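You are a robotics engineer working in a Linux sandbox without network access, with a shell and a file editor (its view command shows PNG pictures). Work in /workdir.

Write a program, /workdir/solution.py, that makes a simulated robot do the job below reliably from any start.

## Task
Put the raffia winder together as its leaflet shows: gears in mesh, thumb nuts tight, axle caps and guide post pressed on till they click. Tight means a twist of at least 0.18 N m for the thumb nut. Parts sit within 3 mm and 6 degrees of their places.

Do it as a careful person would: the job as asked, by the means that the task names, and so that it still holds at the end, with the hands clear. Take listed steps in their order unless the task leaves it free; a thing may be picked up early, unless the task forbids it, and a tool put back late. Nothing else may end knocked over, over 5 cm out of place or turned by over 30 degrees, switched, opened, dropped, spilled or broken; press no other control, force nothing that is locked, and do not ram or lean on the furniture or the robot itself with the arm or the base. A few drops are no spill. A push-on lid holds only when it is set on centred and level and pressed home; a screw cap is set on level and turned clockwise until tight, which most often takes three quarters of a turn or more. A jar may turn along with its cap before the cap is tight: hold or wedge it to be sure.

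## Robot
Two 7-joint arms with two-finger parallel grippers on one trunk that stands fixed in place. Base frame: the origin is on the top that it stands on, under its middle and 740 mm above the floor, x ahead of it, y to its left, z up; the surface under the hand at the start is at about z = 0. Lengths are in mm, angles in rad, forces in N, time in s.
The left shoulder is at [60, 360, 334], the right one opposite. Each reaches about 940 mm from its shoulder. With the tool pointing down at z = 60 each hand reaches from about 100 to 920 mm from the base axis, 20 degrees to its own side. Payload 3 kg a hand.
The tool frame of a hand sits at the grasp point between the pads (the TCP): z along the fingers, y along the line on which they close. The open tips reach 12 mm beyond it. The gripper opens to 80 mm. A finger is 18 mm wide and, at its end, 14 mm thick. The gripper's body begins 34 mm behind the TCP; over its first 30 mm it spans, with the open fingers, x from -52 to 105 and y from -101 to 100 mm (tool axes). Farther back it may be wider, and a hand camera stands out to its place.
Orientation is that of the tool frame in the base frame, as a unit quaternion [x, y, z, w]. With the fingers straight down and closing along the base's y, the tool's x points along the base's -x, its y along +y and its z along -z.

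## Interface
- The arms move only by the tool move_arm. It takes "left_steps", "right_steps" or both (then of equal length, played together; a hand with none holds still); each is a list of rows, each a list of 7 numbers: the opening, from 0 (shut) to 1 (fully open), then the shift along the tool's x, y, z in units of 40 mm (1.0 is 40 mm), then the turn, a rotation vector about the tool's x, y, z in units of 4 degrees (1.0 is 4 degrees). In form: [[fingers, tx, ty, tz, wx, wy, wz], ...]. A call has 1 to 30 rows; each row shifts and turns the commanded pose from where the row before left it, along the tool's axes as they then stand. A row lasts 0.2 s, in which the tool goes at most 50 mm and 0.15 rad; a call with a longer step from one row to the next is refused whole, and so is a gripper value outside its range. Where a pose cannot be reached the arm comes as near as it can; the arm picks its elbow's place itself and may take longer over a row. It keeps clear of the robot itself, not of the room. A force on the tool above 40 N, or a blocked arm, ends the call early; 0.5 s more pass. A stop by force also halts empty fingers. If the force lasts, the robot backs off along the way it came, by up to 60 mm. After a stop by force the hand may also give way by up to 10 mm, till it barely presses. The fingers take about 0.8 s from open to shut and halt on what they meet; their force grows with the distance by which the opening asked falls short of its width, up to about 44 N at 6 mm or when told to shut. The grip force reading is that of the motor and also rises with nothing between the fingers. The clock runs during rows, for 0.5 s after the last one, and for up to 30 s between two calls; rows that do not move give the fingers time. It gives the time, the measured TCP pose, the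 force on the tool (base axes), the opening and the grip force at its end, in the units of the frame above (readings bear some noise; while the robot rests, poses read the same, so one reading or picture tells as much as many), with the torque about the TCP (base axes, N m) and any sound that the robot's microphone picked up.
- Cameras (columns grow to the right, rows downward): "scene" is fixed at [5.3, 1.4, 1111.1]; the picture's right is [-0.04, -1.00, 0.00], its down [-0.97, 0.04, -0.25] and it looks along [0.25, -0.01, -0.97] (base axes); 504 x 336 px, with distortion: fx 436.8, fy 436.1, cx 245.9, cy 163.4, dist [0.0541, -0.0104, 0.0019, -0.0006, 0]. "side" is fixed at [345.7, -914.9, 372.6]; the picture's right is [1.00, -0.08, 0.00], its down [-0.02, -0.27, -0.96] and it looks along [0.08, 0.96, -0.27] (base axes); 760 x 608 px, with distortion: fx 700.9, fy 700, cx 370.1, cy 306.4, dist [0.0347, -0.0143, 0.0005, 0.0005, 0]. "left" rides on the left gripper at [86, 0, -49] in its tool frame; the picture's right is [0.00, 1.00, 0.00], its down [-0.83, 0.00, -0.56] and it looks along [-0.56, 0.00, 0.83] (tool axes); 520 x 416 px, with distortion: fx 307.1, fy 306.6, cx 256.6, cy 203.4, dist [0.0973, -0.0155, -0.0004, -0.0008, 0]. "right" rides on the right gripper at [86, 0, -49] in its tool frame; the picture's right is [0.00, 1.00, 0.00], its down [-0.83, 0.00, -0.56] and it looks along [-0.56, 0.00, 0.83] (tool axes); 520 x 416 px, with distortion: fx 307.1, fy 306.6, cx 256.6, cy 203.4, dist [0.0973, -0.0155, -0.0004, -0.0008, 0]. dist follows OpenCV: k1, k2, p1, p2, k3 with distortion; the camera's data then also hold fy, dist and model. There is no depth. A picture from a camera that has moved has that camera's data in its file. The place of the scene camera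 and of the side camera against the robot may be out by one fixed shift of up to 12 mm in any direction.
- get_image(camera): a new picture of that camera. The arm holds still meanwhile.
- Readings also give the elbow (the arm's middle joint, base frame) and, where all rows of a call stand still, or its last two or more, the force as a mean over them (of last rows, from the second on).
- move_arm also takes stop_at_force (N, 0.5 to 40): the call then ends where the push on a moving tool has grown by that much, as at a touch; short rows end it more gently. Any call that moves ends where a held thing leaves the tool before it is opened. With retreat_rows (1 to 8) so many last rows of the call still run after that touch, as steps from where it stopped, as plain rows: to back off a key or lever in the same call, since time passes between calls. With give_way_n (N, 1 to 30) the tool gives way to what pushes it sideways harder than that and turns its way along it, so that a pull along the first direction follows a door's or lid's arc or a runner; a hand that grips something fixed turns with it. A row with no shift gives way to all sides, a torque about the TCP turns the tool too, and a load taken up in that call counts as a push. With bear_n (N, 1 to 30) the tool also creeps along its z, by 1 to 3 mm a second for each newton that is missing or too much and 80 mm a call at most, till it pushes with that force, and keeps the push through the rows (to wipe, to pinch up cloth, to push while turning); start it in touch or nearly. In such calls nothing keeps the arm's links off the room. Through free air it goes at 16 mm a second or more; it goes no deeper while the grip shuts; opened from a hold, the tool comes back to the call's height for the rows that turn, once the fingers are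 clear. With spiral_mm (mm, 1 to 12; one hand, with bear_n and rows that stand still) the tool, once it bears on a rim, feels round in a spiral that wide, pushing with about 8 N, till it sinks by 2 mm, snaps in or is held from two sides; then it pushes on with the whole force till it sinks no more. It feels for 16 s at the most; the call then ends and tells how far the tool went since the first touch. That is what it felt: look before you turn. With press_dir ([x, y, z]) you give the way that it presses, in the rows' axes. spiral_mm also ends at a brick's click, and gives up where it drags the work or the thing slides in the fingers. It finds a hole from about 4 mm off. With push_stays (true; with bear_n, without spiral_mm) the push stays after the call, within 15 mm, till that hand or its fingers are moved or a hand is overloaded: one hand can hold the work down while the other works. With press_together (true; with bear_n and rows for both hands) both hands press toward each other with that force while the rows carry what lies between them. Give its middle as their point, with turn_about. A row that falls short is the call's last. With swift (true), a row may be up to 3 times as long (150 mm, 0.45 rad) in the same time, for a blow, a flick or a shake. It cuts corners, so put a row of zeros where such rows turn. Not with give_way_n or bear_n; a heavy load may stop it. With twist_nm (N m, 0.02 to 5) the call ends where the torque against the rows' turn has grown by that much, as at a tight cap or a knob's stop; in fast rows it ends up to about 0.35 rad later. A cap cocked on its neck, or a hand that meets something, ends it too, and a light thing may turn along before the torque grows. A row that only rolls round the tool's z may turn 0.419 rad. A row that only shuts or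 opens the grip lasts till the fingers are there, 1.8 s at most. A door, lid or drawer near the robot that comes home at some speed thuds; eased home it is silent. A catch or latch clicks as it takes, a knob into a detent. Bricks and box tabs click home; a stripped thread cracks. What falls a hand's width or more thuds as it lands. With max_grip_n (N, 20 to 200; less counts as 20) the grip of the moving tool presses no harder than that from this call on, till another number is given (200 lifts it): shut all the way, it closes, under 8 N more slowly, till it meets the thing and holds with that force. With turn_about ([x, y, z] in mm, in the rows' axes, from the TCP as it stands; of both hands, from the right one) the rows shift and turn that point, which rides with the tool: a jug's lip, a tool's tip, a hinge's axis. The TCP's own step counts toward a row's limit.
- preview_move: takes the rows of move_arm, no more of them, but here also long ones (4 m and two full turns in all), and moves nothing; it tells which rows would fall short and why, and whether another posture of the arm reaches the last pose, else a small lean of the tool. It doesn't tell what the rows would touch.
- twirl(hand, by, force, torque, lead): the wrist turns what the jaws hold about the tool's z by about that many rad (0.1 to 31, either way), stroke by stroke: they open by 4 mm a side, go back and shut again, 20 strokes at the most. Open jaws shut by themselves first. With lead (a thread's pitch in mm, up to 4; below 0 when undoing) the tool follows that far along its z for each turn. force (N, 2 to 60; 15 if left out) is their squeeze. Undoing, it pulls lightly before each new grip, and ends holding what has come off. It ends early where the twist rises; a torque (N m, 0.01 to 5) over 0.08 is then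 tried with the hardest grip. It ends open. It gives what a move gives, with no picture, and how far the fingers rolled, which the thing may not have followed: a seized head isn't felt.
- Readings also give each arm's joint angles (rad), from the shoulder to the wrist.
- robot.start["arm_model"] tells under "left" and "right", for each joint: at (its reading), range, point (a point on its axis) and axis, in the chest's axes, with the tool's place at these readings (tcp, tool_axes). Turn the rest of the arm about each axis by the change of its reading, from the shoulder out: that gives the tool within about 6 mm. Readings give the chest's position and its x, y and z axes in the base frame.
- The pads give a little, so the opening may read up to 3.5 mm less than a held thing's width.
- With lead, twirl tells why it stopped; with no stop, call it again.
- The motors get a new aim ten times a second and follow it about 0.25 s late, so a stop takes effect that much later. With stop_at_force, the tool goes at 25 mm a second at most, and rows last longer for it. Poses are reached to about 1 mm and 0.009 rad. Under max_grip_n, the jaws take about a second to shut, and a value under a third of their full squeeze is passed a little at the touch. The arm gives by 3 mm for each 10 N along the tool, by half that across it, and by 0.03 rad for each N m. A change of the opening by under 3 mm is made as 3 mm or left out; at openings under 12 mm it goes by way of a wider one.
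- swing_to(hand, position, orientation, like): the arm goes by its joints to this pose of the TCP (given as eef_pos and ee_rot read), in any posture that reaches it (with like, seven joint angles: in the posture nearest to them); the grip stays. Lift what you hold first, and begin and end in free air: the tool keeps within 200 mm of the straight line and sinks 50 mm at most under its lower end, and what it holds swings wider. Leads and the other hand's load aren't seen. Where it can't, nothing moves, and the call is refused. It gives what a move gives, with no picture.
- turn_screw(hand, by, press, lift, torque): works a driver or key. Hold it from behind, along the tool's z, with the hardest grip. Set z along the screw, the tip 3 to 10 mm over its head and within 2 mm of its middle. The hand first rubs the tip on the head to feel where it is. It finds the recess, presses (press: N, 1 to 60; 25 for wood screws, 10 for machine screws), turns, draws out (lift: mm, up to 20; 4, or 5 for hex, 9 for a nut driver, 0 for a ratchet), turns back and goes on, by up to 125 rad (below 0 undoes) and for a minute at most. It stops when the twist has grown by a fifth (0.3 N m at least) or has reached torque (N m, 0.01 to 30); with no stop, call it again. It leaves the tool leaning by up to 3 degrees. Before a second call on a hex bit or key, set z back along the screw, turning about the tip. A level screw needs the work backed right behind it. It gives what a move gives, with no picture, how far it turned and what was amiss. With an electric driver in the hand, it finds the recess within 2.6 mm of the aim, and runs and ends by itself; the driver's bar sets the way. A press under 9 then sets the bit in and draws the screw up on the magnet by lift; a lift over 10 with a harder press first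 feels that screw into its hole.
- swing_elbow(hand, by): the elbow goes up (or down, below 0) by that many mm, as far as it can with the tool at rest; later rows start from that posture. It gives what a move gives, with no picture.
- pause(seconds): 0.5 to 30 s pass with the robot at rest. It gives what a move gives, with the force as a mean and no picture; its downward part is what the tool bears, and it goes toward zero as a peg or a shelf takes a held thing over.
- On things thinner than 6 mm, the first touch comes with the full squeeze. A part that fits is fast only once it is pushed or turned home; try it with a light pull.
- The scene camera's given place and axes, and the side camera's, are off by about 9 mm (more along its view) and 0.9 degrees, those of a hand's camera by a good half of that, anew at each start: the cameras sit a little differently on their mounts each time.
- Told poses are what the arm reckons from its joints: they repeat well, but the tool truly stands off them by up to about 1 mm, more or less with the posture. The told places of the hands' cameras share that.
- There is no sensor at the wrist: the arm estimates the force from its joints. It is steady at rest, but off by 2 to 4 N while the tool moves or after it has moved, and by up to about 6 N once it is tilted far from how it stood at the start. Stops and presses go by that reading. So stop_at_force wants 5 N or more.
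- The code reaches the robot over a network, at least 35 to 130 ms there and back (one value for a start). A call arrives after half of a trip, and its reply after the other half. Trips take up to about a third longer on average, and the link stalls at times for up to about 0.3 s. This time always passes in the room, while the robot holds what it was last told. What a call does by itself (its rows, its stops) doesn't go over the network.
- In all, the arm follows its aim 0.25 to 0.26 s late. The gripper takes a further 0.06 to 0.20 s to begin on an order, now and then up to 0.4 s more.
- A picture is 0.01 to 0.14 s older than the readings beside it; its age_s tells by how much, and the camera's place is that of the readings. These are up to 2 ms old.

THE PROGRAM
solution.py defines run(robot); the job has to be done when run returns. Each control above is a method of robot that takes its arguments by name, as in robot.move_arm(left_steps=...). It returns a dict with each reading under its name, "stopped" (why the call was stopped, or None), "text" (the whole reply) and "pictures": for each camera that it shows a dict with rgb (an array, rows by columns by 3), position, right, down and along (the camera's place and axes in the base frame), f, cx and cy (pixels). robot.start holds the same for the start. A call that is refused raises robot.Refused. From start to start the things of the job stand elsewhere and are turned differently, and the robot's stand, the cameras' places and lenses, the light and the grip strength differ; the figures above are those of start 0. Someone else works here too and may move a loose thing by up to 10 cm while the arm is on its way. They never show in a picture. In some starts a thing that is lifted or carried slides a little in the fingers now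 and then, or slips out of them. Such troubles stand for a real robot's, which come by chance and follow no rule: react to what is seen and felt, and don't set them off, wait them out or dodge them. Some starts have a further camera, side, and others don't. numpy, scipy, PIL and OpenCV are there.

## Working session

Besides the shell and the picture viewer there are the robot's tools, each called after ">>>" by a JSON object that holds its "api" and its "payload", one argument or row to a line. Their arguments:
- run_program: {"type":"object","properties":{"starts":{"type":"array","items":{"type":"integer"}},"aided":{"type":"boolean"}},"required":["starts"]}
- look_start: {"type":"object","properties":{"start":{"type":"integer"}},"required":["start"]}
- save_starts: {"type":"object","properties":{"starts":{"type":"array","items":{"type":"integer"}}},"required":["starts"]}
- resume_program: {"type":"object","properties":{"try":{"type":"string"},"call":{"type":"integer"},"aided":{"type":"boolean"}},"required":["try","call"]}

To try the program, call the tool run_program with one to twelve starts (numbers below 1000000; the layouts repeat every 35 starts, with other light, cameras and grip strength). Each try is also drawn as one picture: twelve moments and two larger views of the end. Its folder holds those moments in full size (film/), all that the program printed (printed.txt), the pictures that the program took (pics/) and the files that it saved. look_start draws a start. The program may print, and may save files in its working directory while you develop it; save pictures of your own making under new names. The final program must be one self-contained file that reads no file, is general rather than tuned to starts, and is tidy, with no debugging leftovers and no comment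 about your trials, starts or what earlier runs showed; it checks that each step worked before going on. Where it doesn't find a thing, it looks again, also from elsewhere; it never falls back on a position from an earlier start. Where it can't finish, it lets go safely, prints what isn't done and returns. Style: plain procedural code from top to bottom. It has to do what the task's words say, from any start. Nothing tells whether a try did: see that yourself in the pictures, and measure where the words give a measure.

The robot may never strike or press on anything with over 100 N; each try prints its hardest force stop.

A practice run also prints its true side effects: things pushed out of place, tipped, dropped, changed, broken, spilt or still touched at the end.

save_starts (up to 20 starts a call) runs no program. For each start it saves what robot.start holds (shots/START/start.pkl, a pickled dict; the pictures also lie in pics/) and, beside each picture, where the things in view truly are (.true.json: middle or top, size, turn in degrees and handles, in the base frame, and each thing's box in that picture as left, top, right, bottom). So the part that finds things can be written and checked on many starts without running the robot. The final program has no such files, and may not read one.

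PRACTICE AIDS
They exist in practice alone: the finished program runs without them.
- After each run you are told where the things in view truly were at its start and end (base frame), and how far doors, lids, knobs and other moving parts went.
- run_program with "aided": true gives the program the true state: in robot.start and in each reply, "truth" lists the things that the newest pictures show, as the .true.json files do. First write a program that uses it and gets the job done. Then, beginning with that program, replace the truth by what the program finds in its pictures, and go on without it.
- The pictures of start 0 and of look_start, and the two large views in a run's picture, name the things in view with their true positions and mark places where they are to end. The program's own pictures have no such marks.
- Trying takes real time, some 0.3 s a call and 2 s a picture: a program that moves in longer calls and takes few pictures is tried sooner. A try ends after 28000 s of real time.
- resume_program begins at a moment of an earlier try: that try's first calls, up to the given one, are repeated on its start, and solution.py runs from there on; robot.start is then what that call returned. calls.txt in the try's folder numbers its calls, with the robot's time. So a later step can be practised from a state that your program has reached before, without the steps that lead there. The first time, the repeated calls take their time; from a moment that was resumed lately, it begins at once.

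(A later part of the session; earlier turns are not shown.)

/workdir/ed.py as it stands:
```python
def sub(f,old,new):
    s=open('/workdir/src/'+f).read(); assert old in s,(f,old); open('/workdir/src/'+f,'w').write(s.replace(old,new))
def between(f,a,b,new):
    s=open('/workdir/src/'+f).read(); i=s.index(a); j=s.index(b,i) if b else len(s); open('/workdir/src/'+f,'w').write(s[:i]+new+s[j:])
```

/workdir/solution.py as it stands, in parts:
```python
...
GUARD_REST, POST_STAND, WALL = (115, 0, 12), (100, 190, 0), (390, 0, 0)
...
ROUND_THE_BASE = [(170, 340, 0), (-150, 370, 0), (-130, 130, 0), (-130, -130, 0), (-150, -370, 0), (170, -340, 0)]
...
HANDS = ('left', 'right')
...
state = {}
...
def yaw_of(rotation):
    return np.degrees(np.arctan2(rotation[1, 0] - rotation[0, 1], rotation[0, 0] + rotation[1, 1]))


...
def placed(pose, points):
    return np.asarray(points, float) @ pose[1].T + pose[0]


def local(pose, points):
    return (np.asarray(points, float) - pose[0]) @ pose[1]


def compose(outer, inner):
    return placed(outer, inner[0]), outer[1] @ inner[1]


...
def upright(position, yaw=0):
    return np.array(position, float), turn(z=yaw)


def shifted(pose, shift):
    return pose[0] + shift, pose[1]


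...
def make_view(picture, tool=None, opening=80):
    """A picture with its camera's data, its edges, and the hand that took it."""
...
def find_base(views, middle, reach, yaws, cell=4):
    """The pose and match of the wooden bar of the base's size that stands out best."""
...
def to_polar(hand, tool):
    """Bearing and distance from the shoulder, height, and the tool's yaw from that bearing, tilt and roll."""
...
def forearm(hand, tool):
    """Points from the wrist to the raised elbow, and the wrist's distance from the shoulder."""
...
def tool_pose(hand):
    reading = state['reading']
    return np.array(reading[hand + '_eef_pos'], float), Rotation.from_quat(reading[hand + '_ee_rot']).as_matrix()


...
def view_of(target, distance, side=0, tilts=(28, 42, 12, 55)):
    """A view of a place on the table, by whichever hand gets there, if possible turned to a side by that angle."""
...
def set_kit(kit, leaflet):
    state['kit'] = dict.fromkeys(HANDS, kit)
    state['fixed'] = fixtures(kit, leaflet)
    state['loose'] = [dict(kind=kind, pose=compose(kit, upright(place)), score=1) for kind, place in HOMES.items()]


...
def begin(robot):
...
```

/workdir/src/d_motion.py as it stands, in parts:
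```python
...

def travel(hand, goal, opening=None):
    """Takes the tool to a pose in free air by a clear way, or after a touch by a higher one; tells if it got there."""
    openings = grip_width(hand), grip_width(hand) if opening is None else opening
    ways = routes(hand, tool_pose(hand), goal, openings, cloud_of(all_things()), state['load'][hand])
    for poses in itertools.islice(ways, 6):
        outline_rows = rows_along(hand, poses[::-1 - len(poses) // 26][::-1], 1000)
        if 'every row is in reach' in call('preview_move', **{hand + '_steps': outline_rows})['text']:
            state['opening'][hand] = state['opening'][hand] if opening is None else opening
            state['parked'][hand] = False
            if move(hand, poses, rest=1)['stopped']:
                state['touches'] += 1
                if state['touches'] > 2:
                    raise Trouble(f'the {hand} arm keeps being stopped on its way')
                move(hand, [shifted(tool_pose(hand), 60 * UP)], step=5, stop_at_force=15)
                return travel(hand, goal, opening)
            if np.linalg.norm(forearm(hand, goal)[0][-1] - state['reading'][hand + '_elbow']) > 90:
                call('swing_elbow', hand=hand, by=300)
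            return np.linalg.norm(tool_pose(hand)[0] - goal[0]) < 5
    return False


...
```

```bash
cd /workdir; head -85 runs/053_start0/printed.txt | cut -c1-230
```

```text
== elbow 260 9.4 [  0. 260. 300.  -0.   0.   0.] [-0.08 -0.97  0.08  2.94  0.08  1.17 -0.07] [-153. -335.  580.] [-154. -360.  582.]
  moved 11.1 [ 40. 260. 300.  -0.  -0.  -1.] [ 0.41 -1.    0.28  2.94  0.25  1.2  -0.22] [-154. -429.  571.] [-103. -499.  581.]
  swung 12.1 [ 40. 260. 300.   0.   0.  -0.] [ 0.5  -0.98  0.2   2.94  0.18  1.19 -0.15] [-139. -449.  577.] [-104. -497.  582.] right hand out of reach, approached as far as the arm can: row 1
  moved 13.7 [ 80. 260. 299.   0.   0.  -0.] [ 1.   -1.03  0.4   2.93  0.35  1.23 -0.31] [ -93. -537.  562.] [  24. -570.  582.]
  swung 14.9 [ 80. 260. 299.  -0.   0.   0.] [ 1.24 -0.97  0.16  2.94  0.14  1.18 -0.12] [ -23. -560.  579.] [  23. -570.  582.] right hand out of reach, approached as far as the arm can: row 1
  moved 16.5 [120. 258. 300.   0.  -0.  -0.] [ 1.73 -1.03  0.37  2.93  0.33  1.23 -0.29] [  67. -593.  563.] [ 169. -546.  580.]
  swung 17.8 [120. 258. 299.   0.   0.  -0.] [ 2.03 -0.98  0.07  2.94  0.06  1.18 -0.06] [ 150. -556.  579.] [ 168. -546.  580.] right hand out of reach, approached as far as the arm can: row 1
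  moved 19.4 [ 80. 260. 301.  -0.  -0.   0.] [ 1.53 -0.98 -0.14  2.94 -0.12  1.18  0.11] [  63. -577.  578.] [  22. -571.  581.]
  swung 20.3 [ 80. 260. 301.  -0.  -0.  -0.] [ 1.53 -0.98 -0.13  2.94 -0.12  1.18  0.11] [  63. -576.  579.] [  23. -571.  581.] right hand out of reach, approached as far as the arm can: row 1
  moved 21.9 [ 40. 260. 300.  -0.  -0.   0.] [ 1.03 -1.01 -0.33  2.93 -0.29  1.21  0.26] [ -34. -568.  567.] [-105. -496.  581.]
  swung 22.9 [ 40. 260. 300.  -0.   0.   0.] [ 0.94 -0.99 -0.24  2.93 -0.21  1.19  0.19] [ -54. -550.  574.] [-104. -497.  582.] right hand out of reach, approached as far as the arm can: row 1
  moved 24.6 [  0. 260. 300.  -0.  -0.   0.] [ 0.43 -1.05 -0.43  2.93 -0.39  1.24  0.34] [-140. -491.  557.] [-155. -359.  581.]
  swung 25.7 [  0. 261. 300.  -0.  -0.  -0.] [ 0.25 -0.99 -0.25  2.94 -0.23  1.19  0.2 ] [-149. -435.  573.] [-155. -361.  581.] right hand out of reach, approached as far as the arm can: row 1
== elbow 340 28.6 [  0. 340. 300.  -0.   0.   0.] [ 0.1  -0.63 -0.09  2.75 -0.07  1.02  0.05] [ -57. -379.  638.] [ -58. -360.  639.]
  moved 30.4 [ 40. 339. 301.  -0.  -0.  -0.] [ 0.53 -0.64  0.16  2.75  0.11  1.03 -0.09] [ -53. -411.  636.] [ -32. -438.  638.]
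  swung 31.4 [ 40. 339. 301.   0.   0.   0.] [ 0.54 -0.64  0.16  2.75  0.12  1.03 -0.1 ] [ -52. -411.  636.] [ -32. -437.  638.] right hand out of reach, approached as far as the arm can: row 1
  moved 33.2 [ -0. 340. 301.   0.   0.   0.] [ 0.09 -0.62 -0.08  2.75 -0.06  1.02  0.04] [ -57. -377.  638.] [ -58. -360.  639.]
  swung 34.1 [  0. 340. 300.   0.  -0.  -0.] [ 0.09 -0.63 -0.08  2.75 -0.06  1.01  0.04] [ -59. -377.  638.] [ -60. -360.  638.] right hand out of reach, approached as far as the arm can: row 1
  moved 35.9 [-40. 339. 300.  -0.   0.   0.] [-0.37 -0.66 -0.32  2.75 -0.22  1.04  0.19] [ -72. -337.  632.] [ -31. -283.  639.]
  swung 37.0 [-40. 339. 300.  -0.   0.  -0.] [-0.5  -0.64 -0.19  2.75 -0.13  1.03  0.12] [ -55. -314.  636.] [ -31. -284.  639.] right hand out of reach, approached as far as the arm can: row 1
  moved 39.0 [-80. 340. 300.   0.   0.   0.] [-0.95 -0.68 -0.43  2.73 -0.31  1.06  0.25] [ -50. -266.  627.] [  40. -244.  639.]
  swung 40.0 [-80. 340. 300.   0.   0.  -0.] [-1.06 -0.65 -0.33  2.74 -0.23  1.04  0.18] [ -27. -260.  632.] [  39. -245.  639.] right hand out of reach, approached as far as the arm can: row 1
  moved 42.0 [-40. 342. 300.  -0.   0.   0.] [-0.63 -0.62 -0.07  2.74 -0.05  1.02  0.04] [ -38. -296.  639.] [ -29. -285.  640.]
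  swung 42.9 [-40. 342. 300.  -0.  -0.   0.] [-0.63 -0.62 -0.07  2.75 -0.05  1.02  0.04] [ -38. -296.  639.] [ -29. -285.  639.] right hand out of reach, approached as far as the arm can: row 1
  moved 44.7 [ -0. 340. 300.  -0.  -0.  -0.] [-0.17 -0.64  0.17  2.75  0.11  1.02 -0.09] [ -58. -325.  637.] [ -59. -360.  638.]
  swung 45.6 [ -0. 340. 300.  -0.  -0.   0.] [-0.17 -0.64  0.17  2.75  0.12  1.02 -0.09] [ -58. -326.  637.] [ -59. -360.  638.] right hand out of reach, approached as far as the arm can: row 1
== elbow 430 48.3 [  0. 430. 299.   0.   0.  -0.] [-0.2  -0.32  0.2   2.49  0.07  0.96 -0.05] [  42. -340.  660.] [  42. -360.  661.]
  moved 50.3 [ 40. 430. 301.   0.  -0.  -0.] [ 0.16 -0.37  0.52  2.5   0.21  0.97 -0.17] [   8. -327.  655.] [  44. -373.  660.]
  swung 51.8 [ 40. 430. 300.   0.  -0.   0.] [ 0.62 -0.32  0.07  2.5   0.03  0.95 -0.02] [  39. -367.  660.] [  44. -373.  660.] right hand out of reach, approached as far as the arm can: row 1
  moved 54.6 [  0. 431. 301.  -0.   0.  -0.] [ 0.26 -0.33 -0.25  2.49 -0.1   0.97  0.08] [  41. -386.  659.] [  40. -360.  660.]
  swung 55.5 [  0. 431. 301.  -0.   0.  -0.] [ 0.26 -0.33 -0.25  2.49 -0.1   0.97  0.08] [  40. -386.  659.] [  40. -360.  660.] right hand out of reach, approached as far as the arm can: row 1
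  moved 57.5 [-40. 429. 300.  -0.  -0.   0.] [-0.12 -0.38 -0.56  2.5  -0.23  0.98  0.18] [   4. -398.  654.] [  44. -347.  660.]
  swung 58.8 [-40. 429. 300.   0.   0.   0.] [-0.41 -0.33 -0.28  2.5  -0.11  0.96  0.08] [  25. -370.  659.] [  44. -347.  660.] right hand out of reach, approached as far as the arm can: row 1
  moved 61.5 [-80. 431. 301.  -0.  -0.  -0.] [-0.8  -0.38 -0.58  2.49 -0.24  0.98  0.2 ] [  -8. -354.  653.] [  57. -341.  660.]
  swung 62.8 [-80. 431. 301.  -0.  -0.  -0.] [-1.08 -0.33 -0.3   2.5  -0.12  0.96  0.1 ] [  25. -346.  658.] [  56. -340.  660.] right hand out of reach, approached as far as the arm can: row 1
  moved 65.6 [-40. 429. 300.   1.   0.  -0.] [-0.72 -0.32  0.02  2.5   0.    0.96 -0.01] [  45. -345.  660.] [  44. -347.  660.]
  swung 66.5 [-40. 429. 300.   0.   0.  -0.] [-0.72 -0.32  0.02  2.5   0.    0.96 -0.01] [  45. -346.  660.] [  44. -347.  660.] right hand out of reach, approached as far as the arm can: row 1
  moved 68.5 [  0. 431. 301.  -0.   0.  -0.] [-0.31 -0.33  0.3   2.49  0.12  0.97 -0.09] [  41. -328.  659.] [  41. -360.  660.]
  swung 69.4 [  0. 431. 301.  -0.   0.   0.] [-0.31 -0.33  0.3   2.49  0.12  0.97 -0.09] [  41. -328.  659.] [  40. -360.  660.] right hand out of reach, approached as far as the arm can: row 1
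== none 260 73.8 [  0. 260. 300.  -0.   0.  -0.] [-0.09 -0.97  0.1   2.94  0.08  1.17 -0.07] [-153. -332.  580.] [-153. -362.  582.]
  moved 75.5 [ 40. 261. 300.  -0.  -0.   0.] [ 0.41 -1.    0.29  2.94  0.26  1.2  -0.23] [-155. -427.  570.] [-104. -497.  581.]
  moved 77.2 [ 80. 259. 300.   0.   0.  -0.] [ 0.9  -1.07  0.48  2.92  0.43  1.27 -0.39] [-121. -526.  549.] [  24. -571.  581.]
  moved 78.9 [120. 261. 300.  -0.  -0.  -0.] [ 1.41 -1.17  0.65  2.9   0.6   1.36 -0.54] [ -33. -614.  517.] [ 168. -544.  581.]
  moved 80.5 [ 80. 260. 299.   0.   0.   1.] [ 0.9  -1.06  0.47  2.92  0.44  1.27 -0.4 ] [-118. -524.  553.] [  20. -569.  583.]
  moved 82.2 [ 40. 260. 300.  -0.  -0.   0.] [ 0.42 -1.    0.28  2.94  0.26  1.2  -0.22] [-154. -430.  571.] [-105. -498.  581.]
  moved 83.8 [  0. 260. 301.  -0.  -0.   0.] [-0.08 -0.97  0.08  2.94  0.08  1.18 -0.07] [-154. -335.  580.] [-154. -360.  581.]
== none 340 86.8 [ -0. 341. 301.   0.  -0.  -0.] [-0.1  -0.63  0.1   2.75  0.07  1.02 -0.06] [ -58. -340.  638.] [ -58. -360.  639.]
  moved 88.7 [ 40. 340. 300.  -0.   0.  -0.] [ 0.33 -0.66  0.36  2.74  0.25  1.04 -0.2 ] [ -76. -376.  631.] [ -30. -436.  639.]
  moved 90.5 [ -0. 340. 299.  -0.   0.   0.] [-0.1  -0.62  0.1   2.75  0.07  1.03 -0.06] [ -56. -340.  639.] [ -56. -360.  640.]
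  moved 92.3 [-40. 339. 300.  -0.  -0.   0.] [-0.54 -0.64 -0.16  2.75 -0.1   1.02  0.08] [ -52. -308.  636.] [ -32. -282.  638.]
  moved 94.1 [-80. 341. 302.   0.  -0.   0.] [-1.01 -0.68 -0.38  2.74 -0.27  1.05  0.22] [ -39. -260.  629.] [  39. -242.  638.]
  moved 96.7 [-40. 340. 298.   0.   1.  -0.] [-0.56 -0.62 -0.14  2.74 -0.1   1.03  0.08] [ -46. -308.  639.] [ -28. -286.  640.]
  moved 99.3 [ -0. 340. 300.  -0.  -0.  -0.] [-0.1  -0.63  0.1   2.75  0.07  1.01 -0.06] [ -59. -339.  638.] [ -60. -360.  638.]
== none 430 101.9 [  0. 431. 299.  -0.   0.  -0.] [-0.12 -0.31  0.12  2.5   0.04  0.96 -0.03] [  42. -348.  660.] [  42. -360.  660.]
  moved 104.0 [ 40. 429. 301.   0.  -0.  -0.] [ 0.27 -0.35  0.42  2.5   0.17  0.97 -0.13] [  15. -338.  657.] [  44. -374.  660.]
  moved 106.2 [ -0. 430. 298.   0.   0.   1.] [-0.1  -0.31  0.09  2.5   0.05  0.96 -0.04] [  43. -351.  660.] [  42. -360.  661.]
  moved 109.0 [-40. 430. 301.   0.  -0.  -0.] [-0.5  -0.33 -0.18  2.5  -0.08  0.96  0.06] [  32. -362.  659.] [  44. -347.  660.]
  moved 111.0 [-80. 429. 301.  -0.   0.   0.] [-0.88 -0.36 -0.5   2.49 -0.2   0.98  0.17] [   2. -351.  655.] [  57. -340.  660.]
  moved 113.9 [-40. 430. 299.   0.  -0.  -0.] [-0.49 -0.33 -0.2   2.5  -0.08  0.95  0.06] [  31. -363.  659.] [  44. -347.  660.]
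  moved 115.9 [  0. 431. 300.  -0.   0.  -0.] [-0.11 -0.31  0.11  2.49  0.03  0.96 -0.02] [  42. -349.  660.] [  42. -360.  661.]
== to 260 119.7 [ -0. 260. 299.  -0.  -0.   0.] [-0.09 -0.97  0.09  2.94  0.08  1.17 -0.07] [-153. -333.  580.] [-154. -358.  581.]
  moved 121.4 [ 40. 260. 301.   0.   0.  -0.] [ 0.41 -1.    0.29  2.93  0.26  1.2  -0.23] [-154. -428.  571.] [-103. -498.  582.]
  to 122.4 [ 40. 260. 301.   0.  -0.   0.] [ 0.55 -0.98  0.14  2.94  0.13  1.18 -0.11] [-130. -464.  579.] [-105. -497.  581.]
  moved 124.0 [ 80. 259. 299.   0.   0.  -0.] [ 1.05 -1.02  0.35  2.93  0.3   1.22 -0.27] [ -77. -544.  566.] [  25. -571.  581.]
  to 125.3 [ 80. 259. 299.   0.   0.  -0.] [ 1.31 -0.97  0.09  2.94  0.08  1.18 -0.07] [  -3. -566.  580.] [  23. -572.  581.]
  moved 127.1 [120. 260. 300.  -0.   0.  -0.] [ 1.8  -1.    0.29  2.93  0.26  1.2  -0.23] [  88. -583.  571.] [ 168. -544.  582.]
  to 128.2 [120. 260. 300.  -0.   0.  -0.] [ 2.   -0.97  0.1   2.94  0.08  1.18 -0.07] [ 142. -558.  580.] [ 168. -544.  582.]
  moved 129.8 [ 80. 260. 300.   0.   0.   0.] [ 1.51 -0.97 -0.12  2.94 -0.1   1.18  0.09] [  58. -576.  579.] [  23. -571.  581.]
  to 130.7 [ 80. 260. 301.   0.   0.   0.] [ 1.48 -0.97 -0.09  2.94 -0.07  1.18  0.06] [  49. -575.  580.] [  22. -570.  581.]
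  moved 132.5 [ 40. 259. 300.  -0.   0.  -0.] [ 0.98 -1.   -0.28  2.94 -0.25  1.2   0.22] [ -46. -558.  571.] [-104. -498.  581.]
  to 133.6 [ 40. 259. 300.  -0.   0.  -0.] [ 0.84 -0.98 -0.14  2.94 -0.13  1.18  0.11] [ -77. -529.  578.] [-104. -498.  581.]
  moved 136.0 [  0. 260. 299.  -0.   0.   0.] [ 0.34 -1.01 -0.34  2.93 -0.3   1.21  0.27] [-144. -461.  568.] [-153. -360.  582.]
  to 137.1 [  0. 260. 298.  -0.   0.   0.] [ 0.17 -0.97 -0.17  2.94 -0.15  1.18  0.14] [-150. -411.  579.] [-152. -361.  583.]
== to 340 140.1 [  0. 340. 300.  -0.   0.   0.] [ 0.21 -0.64 -0.2   2.75 -0.14  1.03  0.12] [ -57. -402.  636.] [ -58. -360.  639.]
  moved 141.9 [ 40. 339. 300.   0.  -0.  -0.] [ 0.65 -0.63  0.04  2.75  0.03  1.02 -0.02] [ -38. -431.  638.] [ -32. -438.  638.]
  to 142.8 [ 40. 339. 300.  -0.  -0.  -0.] [ 0.68 -0.63  0.02  2.76  0.02  1.01 -0.01] [ -35. -434.  638.] [ -33. -438.  638.]
  moved 144.6 [  0. 340. 302.  -0.   0.  -0.] [ 0.24 -0.64 -0.23  2.74 -0.16  1.03  0.14] [ -56. -407.  636.] [ -58. -360.  639.]
  to 145.8 [  0. 340. 302.  -0.   0.  -0.] [ 0.03 -0.62 -0.03  2.74 -0.03  1.02  0.02] [ -57. -366.  639.] [ -58. -361.  639.]
  moved 147.6 [-40. 340. 299.  -0.   0.   0.] [-0.41 -0.64 -0.28  2.74 -0.19  1.03  0.15] [ -65. -330.  634.] [ -29. -284.  639.]
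  to 148.7 [-40. 340. 299.   0.   0.   0.] [-0.58 -0.62 -0.11  2.75 -0.07  1.02  0.06] [ -44. -302.  638.] [ -30. -284.  639.]
  moved 151.3 [-80. 340. 299.  -0.   0.   0.] [-1.02 -0.66 -0.36  2.74 -0.25  1.04  0.21] [ -34. -262.  631.] [  40. -245.  640.]
  to 153.2 [-80. 340. 299.  -0.   0.   0.] [-1.28 -0.62 -0.11  2.75 -0.07  1.02  0.06] [  18. -250.  639.] [  40. -245.  640.]
  moved 155.1 [-40. 340. 301.   0.   0.  -0.] [-0.84 -0.63  0.14  2.75  0.09  1.02 -0.08] [ -11. -262.  637.] [ -31. -285.  639.]
  to 156.1 [-40. 340. 301.   0.   0.  -0.] [-0.7  -0.62  0.    2.75  0.    1.02 -0.  ] [ -30. -283.  638.] [ -31. -284.  639.]
  moved 158.1 [  0. 340. 300.   0.   0.  -0.] [-0.24 -0.64  0.24  2.75  0.16  1.03 -0.13] [ -56. -311.  635.] [ -58. -361.  639.]
```

```bash
cd /workdir; grep -h -B3 -A3 "leant" runs/034_start6/dev.txt runs/035_start8/dev.txt | cut -c1-330 | head -40; echo; grep -c "blocked" runs/04*/dev.txt runs/05*/dev.txt | grep -v ":0"; grep "blocked" runs/04*/dev.txt runs/05*/dev.txt | grep -v 217 | cut -c1-280
```

```text
[697] grip 0.83 moved [-3.7 -0.  -1.7] [-0. -3. -0.] 
[697] over r618 y-71 t61 ro1 seat [385.8 162.7   4. ] shift [ 0.6 -0.2 -0. ]
[700]   move_ r [393.7 161.3  99.8] F [ 1.  -1.   0.8] Mz 0.19 w 21.0 | row 5 (right hand): the force on the tool changed by as much as was asked; the comma | 
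[701]   move_ r [396.7 158.9  89.8] F [-0.1 -0.6  1. ] Mz 0.13 w 21.0 | row 2 (right hand): the arm was blocked; the commanded pose is now the measured one | the right tool went since the first touch: [3.2, -2.0, -10.3] the right wrist leant on something, up to 10 N
[701] lowered True 3.4 off [ 2.6 -1.7]
[702]   move_ r [393.9 160.7  85.7] F [-4.   2.1  2.2] Mz 0.01 w 20.9 | row 8 (right hand): the force on the tool changed by as much as was asked; the comma | the right wrist leant on something, up to 9 N heard: snap
[706] on pin [ 0.4 -0.1  1. ] yaw 165.3 match 0.85 
[706] on pin [ 0.5 -0.2  3.8] yaw 165.3 match 0.84 
[706] confirm True seat yaw 165.3
--
[253]   move_ l [393.   64.9  96. ] F [2.  3.6 0.3] Mz 0.28 w 20.4 | row 5 (left hand): the force on the tool changed by as much as was asked; the comman | 
[254]   move_ l [394.3  66.9  93.3] F [-1.9  3.6  7.9] Mz 0.23 w 20.4 |  | the left tool went since the first touch: [1.7, 2.1, -2.7]
[255]   move_ l [394.4  66.9  92.7] F [0.  3.4 4.3] Mz 0.33 w 20.4 | row 3 (left hand): the force on the tool changed by as much as was asked; the comman | 
[256]   move_ l [397.   66.   89.1] F [2.4 4.5 6.7] Mz 0.15 w 20.4 |  | the left tool went since the first touch: [3.3, -0.3, -3.6] the left wrist leant on something, up to 12 N
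[256] lowered True 6.4 off [5.  1.1]
[257]   move_ l [399.3  63.9  88.2] F [0.  1.4 0.8] Mz 0.03 w 20.7 | row 6 (left hand): the force on the tool changed by as much as was asked; the comman | the left wrist leant on something, up to 11 N
[259]   move_ l [400.1  63.2  71.4] F [-2.2  3.2 -0.5] Mz 0.22 w 13.5 | row 11 (left hand): the arm was blocked; the commanded pose is now the measured one | the left wrist leant on something, up to 21 N
[265]   move_ l [385.   63.1 108.4] F [0.2 2.3 2. ] Mz 0.15 w 0.0 | row 8 (left hand): the force on the tool passed its limit at 40 N (the readings are  | heard: snap
[269] on pin [0.3 0.5 2.5] yaw -165.7 match 0.67 
[269] on pin [0.1 0.5 5.9] yaw -165.7 match 0.5 

runs/052_start217/dev.txt:4
```

```bash
cd /workdir; export OMP_NUM_THREADS=1 OPENBLAS_NUM_THREADS=1 PYTHONPATH=.:$PYTHONPATH; 
cat > exp.py <<'E'

_move=move
def show(h,tag,r=None):
    R=state['reading'];t=tool_pose(h)
    print(tag, round(R['t'],1), to_polar(h,t).round(), np.array(R[h+'_joint angles']), np.round(R[h+'_elbow']), forearm(h,t)[0][-1].round(), *([] if r is None else [l[:150] for l in r['text'].split('\n') if not l.startswith(('left_', 'right_', 't:', 'chest', 'stop'))]))
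def move(hand, poses, **k):
    if hand=='left' or len(poses)<4: return _move(hand,poses,**k)
    for i in range(0,len(poses),2):
        r=_move(hand,poses[i:i+2]); show(hand,'moved',r)
    return r
def run(robot):
    np.set_printoptions(suppress=True, precision=2, linewidth=200)
    begin(robot)
    kit, _ = find_base([make_view(state['robot'].start['pictures']['scene'])], [380, 0], 400, range(-88, 90, 4))
    set_kit(kit, compose(kit, upright([150, 0, 0])))
    print(kit[0],yaw_of(kit[1]))
    show('right','start')
    for hand in HANDS:
        if local(kit, tool_pose(hand)[0])[0] > WALL[0] - 110:
            move(hand, [shifted(tool_pose(hand), -80 * kit[1][:, 0])])
    for place in placed(kit, ROUND_THE_BASE)[:5]:
        v=view_of(place, 390); show('right','viewed')
E
cat src/*.py exp.py > solution.py
```

```text
(no output)
```

>>> {"api": "run_program", "payload": {
  "starts": [217]
}}

```text
start 217: the program ran to its end; ended at 43 s after 39 calls; force stops 0; side effects: none; picture: runs/054_start217/film.png
truly, at the start (base frame, mm): brass bush middle [346.0, 1.0, 5.0], turned 156.0 degrees; brass bush middle [229.0, 172.0, 5.0], turned 10.0 degrees; brass bush middle [174.0, 70.0, 5.0], turned -129.0 degrees; large gear middle [10.0, -177.0, 20.0], turned 65.0 degrees; small gear middle [242.0, -160.0, 20.0], turned 85.0 degrees; middle gear middle [85.0, 143.0, 9.0], turned -31.0 degrees; pillar middle [467.0, 254.0, 14.0], turned -80.0 degrees; pillar middle [384.0, 30.0, 14.0], turned -170.0 degrees; gear guard middle [400.0, -25.0, 15.0], turned -135.0 degrees; hand wheel middle [100.0, -68.0, 20.0], turned -55.0 degrees; reel middle [656.0, 239.0, 27.0], turned -140.0 degrees; card core middle [417.0, 439.0, 24.0], turned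 -30.0 degrees; top flange middle [308.0, 286.0, 9.0], turned 118.0 degrees; small raffia spool middle [534.0, 443.0, 25.0], turned -50.0 degrees; thumb nut middle [-62.0, -55.0, 7.0], turned 138.0 degrees; thumb nut middle [146.0, -222.0, 7.0], turned 100.0 degrees
truly, at the end (base frame, mm): brass bush middle [346.0, 1.0, 5.0], turned 156.0 degrees; brass bush middle [229.0, 172.0, 5.0], turned 10.0 degrees; brass bush middle [174.0, 70.0, 5.0], turned -129.0 degrees; large gear middle [10.0, -177.0, 20.0], turned 65.0 degrees; small gear middle [242.0, -160.0, 20.0], turned 85.0 degrees; middle gear middle [85.0, 143.0, 9.0], turned -31.0 degrees; pillar middle [467.0, 254.0, 14.0], turned -80.0 degrees; pillar middle [384.0, 30.0, 14.0], turned -170.0 degrees; gear guard middle [400.0, -25.0, 15.0], turned -135.0 degrees; hand wheel middle [100.0, -68.0, 20.0], turned -55.0 degrees; reel middle [656.0, 239.0, 27.0], turned -140.0 degrees; card core middle [417.0, 439.0, 24.0], turned -30.0 degrees; top flange middle [308.0, 286.0, 9.0], turned 118.0 degrees; small raffia spool middle [534.0, 443.0, 25.0], turned -50.0 degrees; thumb nut middle [-62.0, -55.0, 7.0], turned 138.0 degrees; thumb nut middle [146.0, -222.0, 7.0], turned 100.0 degrees
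78.] right joints allow a turn about the tool's z of: [3.142, -4.712]
moved 30.7 [ 95. 260. 421.   0.  -0.   0.] [ 1.02 -1.1   0.4   2.62  0.37  1.58 -0.44] [ -98. -553.  545.] [  76. -578.  577.] right joints allow a turn about the tool's z of: [3.142, -4.363]
moved 31.6 [110. 259. 419.   0.   0.  -0.] [ 1.18 -1.15  0.47  2.62  0.42  1.62 -0.52] [ -73. -584.  531.] [ 138. -564.  577.] right joints allow a turn about the tool's z of: [2.967, -2.967]
moved 32.7 [126. 261. 420.  -0.   0.   0.] [ 1.33 -1.2   0.53  2.6   0.49  1.67 -0.6 ] [ -44. -610.  516.] [ 187. -536.  579.] right joints allow a turn about the tool's z of: [3.142, -4.014]
moved 33.7 [134. 259. 420.  -0.  -0.   0.] [ 1.42 -1.23  0.54  2.6   0.52  1.7  -0.64] [ -24. -624.  506.] [ 210. -521.  576.] right joints allow a turn about the tool's z of: [3.142, -3.84]
moved 34.8 [134. 311. 420.   4.  11.   0.] [ 1.32 -0.95  0.71  2.39  0.44  1.72 -0.64] [ -46. -560.  569.] [ 149. -451.  635.] right joints allow a turn about the tool's z of: [3.316, -3.84]
moved 35.9 [134. 379. 420.   9.  26.  -0.] [ 1.12 -0.6   1.    2.08  0.27  1.82 -0.55] [ -64. -456.  620.] [  63. -363.  661.] right joints allow a turn about the tool's z of: [3.491, -3.316]
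moved 36.9 [134. 447. 420.  15.  40.   0.] [ 0.47 -0.46  1.69  1.68  0.11  2.04 -0.55] [-110. -355.  613.] [ -29. -284.  639.] right joints allow a turn about the tool's z of: [3.665, -3.316]
moved 37.9 [134. 514. 420.  20.  55.   0.] [-0.03 -0.81  2.01  1.16  0.08  2.35 -0.81] [-190. -279.  527.] [-126. -218.  563.] right joints allow a turn about the tool's z of: [3.665, -3.142]
moved 38.8 [133. 502. 403.  20.  55.   0.] [ 0.04 -0.77  1.99  1.29  0.07  2.27 -0.79] [-187. -295.  538.] [-113. -225.  577.] right joints allow a turn about the tool's z of: [3.665, -3.142]
moved 39.8 [130. 450. 334.  24.  56.  -0.] [ 0.25 -0.66  1.91  1.72  0.04  2.01 -0.72] [-169. -338.  566.] [ -78. -247.  608.] right joints allow a turn about the tool's z of: [3.491, -3.142]
moved 40.7 [127. 399. 266.  26.  55.   0.] [ 0.38 -0.6   1.86  2.02  0.06  1.79 -0.66] [-153. -359.  582.] [ -55. -260.  623.] right joints allow a turn about the tool's z of: [3.491, -3.316]
moved 41.7 [127. 399. 266.  26.  55.  -0.] [ 0.38 -0.6   1.86  2.03  0.06  1.78 -0.66] [-152. -359.  582.] [ -54. -260.  624.] right joints allow a turn about the tool's z of: [3.491, -3.316]
viewed 43.0 [127. 399. 266.  26.  55.  -0.] [ 0.02 -0.31  2.3   2.02 -0.13  1.8  -0.41] [ -90. -301.  618.] [ -54. -260.  624.]
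```

```bash
cd /workdir; export OMP_NUM_THREADS=1 OPENBLAS_NUM_THREADS=1 PYTHONPATH=.:$PYTHONPATH; cp -r src bak_052; cat > t.py <<'E'
from ed import *
sub('d_motion.py','''def travel(hand, goal, opening=None):''','''def follow(hand, poses):
    """Moves along a way; tells whether nothing stopped the arm. The elbow lags in a wide swing and is raised anew."""
    swing = to_polar(hand, poses[-1])[0] - to_polar(hand, tool_pose(hand))[0]
    piece = 6 if abs(swing) > 55 else len(poses)
    for first in range(0, len(poses), piece):
        stopped = move(hand, poses[first:first + piece], rest=1)['stopped']
        if np.linalg.norm(forearm(hand, tool_pose(hand))[0][-1] - state['reading'][hand + '_elbow']) > 80:
            call('swing_elbow', hand=hand, by=300)
        if stopped:
            return False
    return True


def travel(hand, goal, opening=None):''')
sub('d_motion.py','''            if move(hand, poses, rest=1)['stopped']:
                state['touches']''','''            if not follow(hand, poses):
                state['touches']''')
sub('d_motion.py','''            if np.linalg.norm(forearm(hand, goal)[0][-1] - state['reading'][hand + '_elbow']) > 90:
                call('swing_elbow', hand=hand, by=300)
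''','')
E
python t.py
cat > exp.py <<'E'

_move=move
def show(h,tag,r=None):
    R=state['reading'];t=tool_pose(h)
    with open('dev.txt','a') as f: print(tag, round(R['t'],1), to_polar(h,t).round(), np.array(R[h+'_joint angles']), np.round(R[h+'_elbow']), forearm(h,t)[0][-1].round(), *([] if r is None else [l[:150] for l in r['text'].split('\n') if not l.startswith(('left_', 'right_', 't:', 'chest', 'stop','right joints'))]),file=f)
_call=call
def call(control,**k):
    r=_call(control,**k)
    if 'right_steps' in k and control=='move_arm' or k.get('hand')=='right': show('right',control)
    return r
def run(robot):
    np.set_printoptions(suppress=True, precision=2, linewidth=200)
    begin(robot)
    kit, _ = find_base([make_view(state['robot'].start['pictures']['scene'])], [380, 0], 400, range(-88, 90, 4))
    set_kit(kit, compose(kit, upright([150, 0, 0])))
    for hand in HANDS:
        if local(kit, tool_pose(hand)[0])[0] > WALL[0] - 110:
            move(hand, [shifted(tool_pose(hand), -80 * kit[1][:, 0])])
    for place in placed(kit, ROUND_THE_BASE):
        v=view_of(place, 390); show('right','viewed')
        if abs(state['reading']['right_joint angles'][2])>1.4: return
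E
cat src/*.py exp.py > solution.py
```

```text
(no output)
```

>>> {"api": "run_program", "payload": {
  "starts": [217]
}}

```text
start 217: the program ran to its end; ended at 55 s after 40 calls; force stops 0; side effects: none; picture: runs/055_start217/film.png
truly, at the start (base frame, mm): brass bush middle [346.0, 1.0, 5.0], turned 156.0 degrees; brass bush middle [229.0, 172.0, 5.0], turned 10.0 degrees; brass bush middle [174.0, 70.0, 5.0], turned -129.0 degrees; large gear middle [10.0, -177.0, 20.0], turned 65.0 degrees; small gear middle [242.0, -160.0, 20.0], turned 85.0 degrees; middle gear middle [85.0, 143.0, 9.0], turned -31.0 degrees; pillar middle [467.0, 254.0, 14.0], turned -80.0 degrees; pillar middle [384.0, 30.0, 14.0], turned -170.0 degrees; gear guard middle [400.0, -25.0, 15.0], turned -135.0 degrees; hand wheel middle [100.0, -68.0, 20.0], turned -55.0 degrees; reel middle [656.0, 239.0, 27.0], turned -140.0 degrees; card core middle [417.0, 439.0, 24.0], turned -30.0 degrees; top flange middle [308.0, 286.0, 9.0], turned 118.0 degrees; small raffia spool middle [534.0, 443.0, 25.0], turned -50.0 degrees; thumb nut middle [-62.0, -55.0, 7.0], turned 138.0 degrees; thumb nut middle [146.0, -222.0, 7.0], turned 100.0 degrees
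truly, at the end (base frame, mm): brass bush middle [346.0, 1.0, 5.0], turned 156.0 degrees; brass bush middle [229.0, 172.0, 5.0], turned 10.0 degrees; brass bush middle [174.0, 70.0, 5.0], turned -129.0 degrees; large gear middle [10.0, -177.0, 20.0], turned 65.0 degrees; small gear middle [242.0, -160.0, 20.0], turned 85.0 degrees; middle gear middle [85.0, 143.0, 9.0], turned -31.0 degrees; pillar middle [467.0, 254.0, 14.0], turned -80.0 degrees; pillar middle [384.0, 30.0, 14.0], turned -170.0 degrees; gear guard middle [400.0, -25.0, 15.0], turned -135.0 degrees; hand wheel middle [100.0, -68.0, 20.0], turned -55.0 degrees; reel middle [656.0, 239.0, 27.0], turned -140.0 degrees; card core middle [417.0, 439.0, 24.0], turned -30.0 degrees; top flange middle [308.0, 286.0, 9.0], turned 118.0 degrees; small raffia spool middle [534.0, 443.0, 25.0], turned -50.0 degrees; thumb nut middle [-62.0, -55.0, 7.0], turned 138.0 degrees; thumb nut middle [146.0, -222.0, 7.0], turned 100.0 degrees
```

```bash
cd /workdir; cat runs/055_start217/dev.txt | cut -c1-200
```

```text
move_arm 2.7 [ 25. 340. 420.  -0.   0.   0.] [ 0.31 -0.7   0.1   2.48  0.07  1.36 -0.07] [ -77. -396.  628.] [ -67. -419.  629.]
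viewed 5.8 [ 25. 340. 420.  -0.   0.   0.] [ 0.31 -0.7   0.1   2.48  0.07  1.36 -0.07] [ -77. -396.  628.] [ -67. -419.  629.]
viewed 8.7 [ 25. 340. 420.  -0.   0.   0.] [ 0.31 -0.7   0.1   2.48  0.07  1.36 -0.07] [ -77. -396.  628.] [ -67. -419.  629.]
viewed 11.8 [ 25. 340. 420.   0.   0.   0.] [ 0.31 -0.7   0.1   2.48  0.07  1.36 -0.07] [ -78. -396.  628.] [ -67. -419.  629.]
viewed 14.5 [ 25. 340. 420.  -0.   0.   0.] [ 0.31 -0.7   0.1   2.48  0.07  1.36 -0.07] [ -77. -396.  628.] [ -67. -419.  629.]
move_arm 28.7 [ 48. 260. 420.  -0.  -0.  -0.] [ 0.55 -1.01  0.2   2.64  0.17  1.5  -0.2 ] [-140. -464.  570.] [ -85. -524.  577.]
swing_elbow 29.8 [ 48. 260. 420.  -0.  -0.  -0.] [ 0.73 -0.99  0.08  2.64  0.07  1.49 -0.08] [-108. -501.  576.] [ -85. -523.  577.]
move_arm 31.7 [ 95. 260. 420.   0.  -0.  -0.] [ 1.18 -1.05  0.32  2.63  0.27  1.54 -0.33] [ -54. -567.  559.] [  79. -578.  577.]
swing_elbow 32.9 [ 95. 260. 420.   0.  -0.   0.] [ 1.48 -0.99  0.12  2.64  0.1   1.49 -0.12] [  31. -578.  575.] [  77. -577.  578.]
move_arm 34.8 [134. 260. 419.  -0.  -0.   0.] [ 1.85 -1.05  0.32  2.63  0.27  1.54 -0.33] [ 101. -593.  559.] [ 210. -518.  577.]
swing_elbow 36.0 [134. 260. 419.   0.   0.   0.] [ 2.15 -0.99  0.12  2.64  0.1   1.49 -0.12] [ 173. -549.  575.] [ 210. -518.  578.]
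move_arm 38.0 [134. 447. 420.  15.  40.  -0.] [ 2.13  0.11  0.28  1.68 -0.15  2.04 -0.18] [ -21. -275.  639.] [ -29. -284.  639.]
move_arm 39.9 [130. 450. 334.  23.  55.   0.] [ 2.16  0.32  0.28  1.7  -0.3   2.08 -0.23] [ -55. -228.  610.] [ -76. -248.  609.]
move_arm 41.5 [128. 399. 266.  26.  55.  -0.] [ 2.1   0.23  0.28  2.01 -0.3   1.86 -0.2 ] [ -35. -244.  624.] [ -55. -260.  623.]
viewed 41.5 [128. 399. 266.  26.  55.  -0.] [ 2.1   0.23  0.28  2.01 -0.3   1.86 -0.2 ] [ -35. -244.  624.] [ -55. -260.  623.]
move_arm 44.8 [129. 339. 292.  12.  27.  -0.] [ 2.1  -0.29  0.19  2.45 -0.04  1.45 -0.19] [  54. -380.  660.] [  67. -368.  661.]
move_arm 46.8 [121. 260. 294.  -0.   0.   0.] [ 2.02 -0.96  0.1   2.96  0.09  1.15 -0.07] [ 145. -556.  581.] [ 169. -542.  583.]
move_arm 48.7 [ 74. 260. 293.  -0.   0.   0.] [ 1.42 -0.96 -0.13  2.95 -0.12  1.16  0.1 ] [  39. -572.  582.] [   2. -563.  584.]
move_arm 50.7 [ 27. 260. 293.   0.  -0.   0.] [ 0.84 -1.02 -0.37  2.95 -0.34  1.2   0.29] [ -71. -551.  565.] [-130. -457.  582.]
swing_elbow 51.9 [ 27. 260. 293.   0.  -0.  -0.] [ 0.55 -0.97 -0.08  2.96 -0.07  1.15  0.06] [-118. -478.  581.] [-130. -457.  582.]
move_arm 53.8 [ 19. 246. 293.  -0.  27.   0.] [ 0.48 -0.61 -0.14  2.71 -0.05  1.51  0.07] [ -37. -423.  639.] [ -47. -397.  641.]
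move_arm 55.4 [ 19. 236. 293.  -0.  42.   0.] [ 0.49 -0.43 -0.15  2.6  -0.03  1.7   0.05] [  16. -397.  655.] [   8. -378.  656.]
viewed 55.4 [ 19. 236. 293.  -0.  42.   0.] [ 0.49 -0.43 -0.15  2.6  -0.03  1.7   0.05] [  16. -397.  655.] [   8. -378.  656.]
```

```bash
cd /workdir; grep -h "pick nut" runs/047_start182/dev.txt runs/036_start42/dev.txt runs/035_start7/dev.txt runs/034_start7/dev.txt | cut -c1-200; grep -h "ELBOW\|leant\|hardest" runs/047_start182/dev.txt runs/036_start42/dev.txt | cut -c1-200; grep -h "pick\|set down" runs/047_start182/dev.txt | cut -c1-100; ls runs/047_start182
```

```text
[408] pick nut [-62.3 -54.8   0.1] l433 y-73 t35 ro0 score 0.75 False w 26.3 err [-0.3  0.2 -0.1] tilt 0
[408] pick nut [-62.3 -54.8   0.1] r330 y68 t35 ro0 score 0.75 False w 52.6 err [-0.3  0.2 -0.1] tilt 0
[408] pick nut [-62.3 -54.8   0.1] r329 y68 t25 ro0 score 0.75 False w 52.6 err [-0.3  0.2 -0.1] tilt 0
[416] pick nut [-60.7 -55.5   0.1] l433 y-73 t45 ro0 score 0.75 True w 24.5 err [ 1.3 -0.5 -0.1] tilt 0
[432] pick nut [241.5 179.   -0.1] r568 y19 t0 ro0 score 1 True w 24.5 err [-0.5  0.  -0.3] tilt 0
[465] pick nut [ 146.9 -221.9   -0.3] r165 y-13 t35 ro0 score 0.79 True w 24.8 err [ 0.9  0.1 -0.5] tilt 0
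[477] pick nut [120.   79.3   0. ] r447 y8 t0 ro0 score 1 True w 24.8 err [-0.   0.3 -0.2] tilt 0
[262] pick nut [-62.1 -55.4   0.2] r330 y68 t35 ro0 score 0.78 True w 24.5 err [-0.1 -0.4  0. ] tilt 0
[280] pick nut [ 220.6 -180.7    0. ] l564 y29 t0 ro0 score 1 True w 25.0 err [ 0.6  0.3 -0.2] tilt 0
[316] pick nut [ 146.  -222.6    0.2] r165 y-12 t35 ro0 score 0.81 True w 24.7 err [ 0.  -0.6  0. ] tilt 0
[328] pick nut [139.8  79.4   0. ] r452 y10 t0 ro0 score 1 True w 24.5 err [-0.2 -1.6 -0.2] tilt 0
[31] ELBOW right [ 2.1  0.7 -1.1  2.   0.8  1.   0.8] [15.1, -120.0, 551.1]
[324] ELBOW right [ 0.9  0.1  1.3  2.9 -0.7  1.1 -0.1] [40.0, -260.1, 644.0]
[334] ELBOW right [ 1.2 -0.3  1.1  2.7  0.3  1.1 -0.3] [-34.8, -400.0, 644.1]
[411] ELBOW left [ 0.1 -0.9  2.1  2.3  0.2  0.9 -1.1] [-221.2, 327.0, 497.0]
[673] ELBOW right [-0.8 -0.4  2.2  2.6  0.2  0.4  1.8] [-10.0, -192.8, 606.0]
[30] ELBOW right [ 2.   0.6 -1.1  2.   0.7  0.9  0.8] [29.1, -133.0, 566.0]
[306] ELBOW left [ 0.1  0.3  1.   2.6 -0.5  0.5 -0.8] [175.0, 275.1, 627.9]
[358] ELBOW left [-0.6 -0.5  2.1  2.5  1.1  0.7  0.6] [-51.0, 198.0, 594.9]
[435] ELBOW right [-0.8 -0.4  2.2  2.6  0.2  0.4  1.8] [-15.0, -194.9, 606.0]
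[512] ELBOW left [-0.5  0.   1.   2.7 -0.   0.5  0.5] [132.0, 319.9, 649.7]
[527] ELBOW left [-0.6  0.   1.2  2.7 -0.1  0.4  0.7] [140.8, 321.8, 648.0]
[536] ELBOW left [-0.6 -0.1  1.2  2.7  0.1  0.5  0.5] [109.1, 299.9, 651.0]
[96] pick bush [173.9  70.7  -0.1] r446 y15 t0 ro0 score 0.86 True w 18.0 err [-0.1  0.7 -0.5] tilt 
[114] pick bush [229.5 172.7  -0.1] l254 y-12 t12 ro0 score 0.88 True w 16.9 err [ 0.5  0.7 -0.4] ti
[132] pick pillar [384.3  29.3  -0.3] l463 y1 t0 ro0 score 0.83 True w 16.9 err [ 0.3 -0.7 -0.3] til
[138] set down True [399.4 280.7  68.4] l349 y-17 t-0 ro-0
[146] pick bush [346.6   0.6  -0.5] l465 y21 t25 ro-0 score 0.82 True w 17.6 err [ 0.6 -0.4 -0.8] ti
[163] pick small gear [ 242.5 -160.2   -0. ] l551 y41 t0 ro0 score 0.83 True w 18.7 err [ 0.5 -0.2 -
[188] pick small gear [300.4 -24.2  37.9] r427 y3 t0 ro0 score 0.46 False LEAN 109 w 47.9 err [ 2.3 
[198] pick small gear [300.4 -24.   37.8] r426 y2 t0 ro0 score 0.47 False LEAN 109 w 47.9 err [ 2.4 
[208] pick small gear [300.5 -23.9  37.7] r427 y2 t0 ro0 score 0.47 False LEAN 109 w 47.9 err [ 2.5 
[218] pick small gear [297.  -25.   37.8] r423 y-8 t0 ro0 score 0.44 False LEAN 109 w 47.9 err [-3.3
[228] pick small gear [295.7 -25.5  37.9] r423 y-8 t0 ro0 score 0.48 False LEAN 109 w 47.9 err [-4.8
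[238] pick small gear [300.3 -23.6  37.8] r427 y-1 t0 ro0 score 0.46 False LEAN 109 w 47.9 err [ 2.2
[262] pick small gear [298.1 -21.6  38.1] l445 y9 t0 ro0 score 0.75 True LEAN 109 w 34.6 err [-0.   
[268] set down True [306.9 514.3  83.5] l291 y29 t55 ro1
[278] pick small gear [308.7 515.1  -0. ] l293 y13 t12 ro0 score 0.84 True w 20.2 err [-0.3 -0.9 -0.
[293] pick middle gear [ 85.4 143.7   0.2] l219 y9 t25 ro0 score 0.94 True w 19.4 err [ 0.4  0.7 -0.
[310] pick middle gear [114.1 116.4   0.1] r479 y22 t0 ro0 score 0.9 True w 20.2 err [ 0.1  0.4 -0.5
[328] pick large gear [   9.2 -177.    -0.5] r191 y59 t45 ro0 score 0.79 True w 19.4 err [-0.8  0.  
[343] pick large gear [-106.  -164.7   -0.1] r257 y5 t12 ro0 score 0.77 True w 18.7 err [ 0.   0.3 -
[361] pick pillar [466.6 253.4  -0.2] l422 y15 t12 ro0 score 0.85 True w 16.9 err [-0.4 -0.6 -0.3] t
[376] pick pillar [399.6 280.8   0. ] l348 y-32 t0 ro0 score 1 True w 16.2 err [ 0.6 -0.2 -0. ] tilt
[397] pick guard [399.5 -25.   12. ] r435 y-0 t0 ro-4 score 1 True w 43.6 err [-0.5  0.  -0.5] tilt 
[408] pick nut [-62.3 -54.8   0.1] l433 y-73 t35 ro0 score 0.75 False w 26.3 err [-0.3  0.2 -0.1] ti
[408] pick nut [-62.3 -54.8   0.1] r330 y68 t35 ro0 score 0.75 False w 52.6 err [-0.3  0.2 -0.1] til
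[408] pick nut [-62.3 -54.8   0.1] r329 y68 t25 ro0 score 0.75 False w 52.6 err [-0.3  0.2 -0.1] til
[416] pick nut [-60.7 -55.5   0.1] l433 y-73 t45 ro0 score 0.75 True w 24.5 err [ 1.3 -0.5 -0.1] til
[424] set down True [241.2 179.7  61.8] l256 y74 t45 ro-0
[432] pick nut [241.5 179.   -0.1] r568 y19 t0 ro0 score 1 True w 24.5 err [-0.5  0.  -0.3] tilt 0
[465] pick nut [ 146.9 -221.9   -0.3] r165 y-13 t35 ro0 score 0.79 True w 24.8 err [ 0.9  0.1 -0.5] 
[471] set down True [122.1  80.9  62.5] r445 y-52 t35 ro-0
[477] pick nut [120.   79.3   0. ] r447 y8 t0 ro0 score 1 True w 24.8 err [-0.   0.3 -0.2] tilt 0
[511] pick wheel [ 99.5 -67.5  -0.1] l429 y-110 t0 ro0 score 0.84 False w 79.9 err [-0.5  0.5 -1.1] 
[517] pick wheel [100.6 -68.4  -0.3] l430 y-125 t-15 ro0 score 0.84 True w 70.6 err [ 0.6 -0.4 -1.3]
[537] pick wheel [133.9 -99.6   0. ] l465 y-24 t0 ro0 score 0.76 True w 69.8 err [ 0.9  0.4 -1. ] ti
[567] pick reel [655.8 238.7   0.5] l608 y12 t0 ro0 score 0.78 True w 26.3 err [-0.2 -0.3 -0.3] tilt
[581] pick reel [673.  272.7  28.4] l617 y61 t-28 ro0 score 0.71 False LEAN 107 w 68.0 err [-0.1 -0.
[588] pick reel [673.  272.8  28.4] l617 y62 t-28 ro0 score 0.69 False LEAN 107 w 68.0 err [-0.1 -0.
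[594] pick reel [672.7 272.6  28. ] l617 y61 t-28 ro0 score 0.55 True LEAN 107 w 54.0 err [-0.4 -0.5
[599] set down True [516.7 294.7  96.4] l461 y-7 t55 ro0
[609] pick reel [512.6 295.4   0.4] l458 y8 t12 ro0 score 0.76 True w 26.6 err [-0.4 -0.6 -0.4] tilt
[628] pick core [416.8 438.6   0.3] l366 y-12 t12 ro0 score 0.84 True w 34.6 err [-0.2 -0.4  0.1] ti
[643] pick flange [308.2 286.1  -0.1] l259 y2 t12 ro0 score 0.84 True w 20.9 err [ 0.2  0.1 -1.2] ti
[657] pick flange [313.9 284.8   0.1] l265 y1 t12 ro0 score 0.8 True w 20.9 err [-0.1 -0.2 -1. ] til
[678] pick cap [200.1  32.1  -1.9] r419 y-101 t-15 ro0 score 0.84 True w 16.9 
[685] set down True [340.  259.8  60.3] r680 y9 t-15 ro-0
[692] pick cap [340.3 258.6  -0.2] r683 y9 t0 ro0 score 0.74 True w 16.9 
[713] pick cap [ 115.1 -186.5   -0.7] r183 y-12 t35 ro0 score 0.89 True w 17.3 
[720] set down True [161.9 100.5  61.7] r472 y-33 t35 ro-0
[726] pick cap [161.2  99.1  -0.4] r471 y-3 t0 ro0 score 1 True w 16.9 
[746] pick spool [533.6 442.   -0.2] l480 y-10 t0 ro0 score 0.75 True w 51.5 err [-0.4 -1.  -0.3] ti
[772] pick spool [677.6 248.1  25.5] l625 y-83 t53 ro0 score 0.58 False LEAN 90 w 79.9 err [-0.9 -1.
[778] pick spool [679.3 248.5  25.6] l624 y-83 t-28 ro0 score 0.58 True LEAN 90 w 51.1 err [ 0.8 -0.
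[783] set down True [447.9 400.   81. ] l390 y-6 t62 ro0
[793] pick spool [440.  400.   -0.3] l382 y-6 t0 ro0 score 0.58 True w 51.5 
[809] pick post [523.6 120.3   0.4] l522 y-18 t0 ro0 score 1 True w 20.9 
calls.txt
dev.txt
film
film.png
pics
printed.txt
solution.py
state_0.pkl
state_1.pkl
state_10.pkl
state_11.pkl
state_12.pkl
state_13.pkl
state_14.pkl
state_15.pkl
state_16.pkl
state_17.pkl
state_18.pkl
state_2.pkl
state_3.pkl
state_4.pkl
state_5.pkl
state_6.pkl
state_7.pkl
state_8.pkl
state_9.pkl
```

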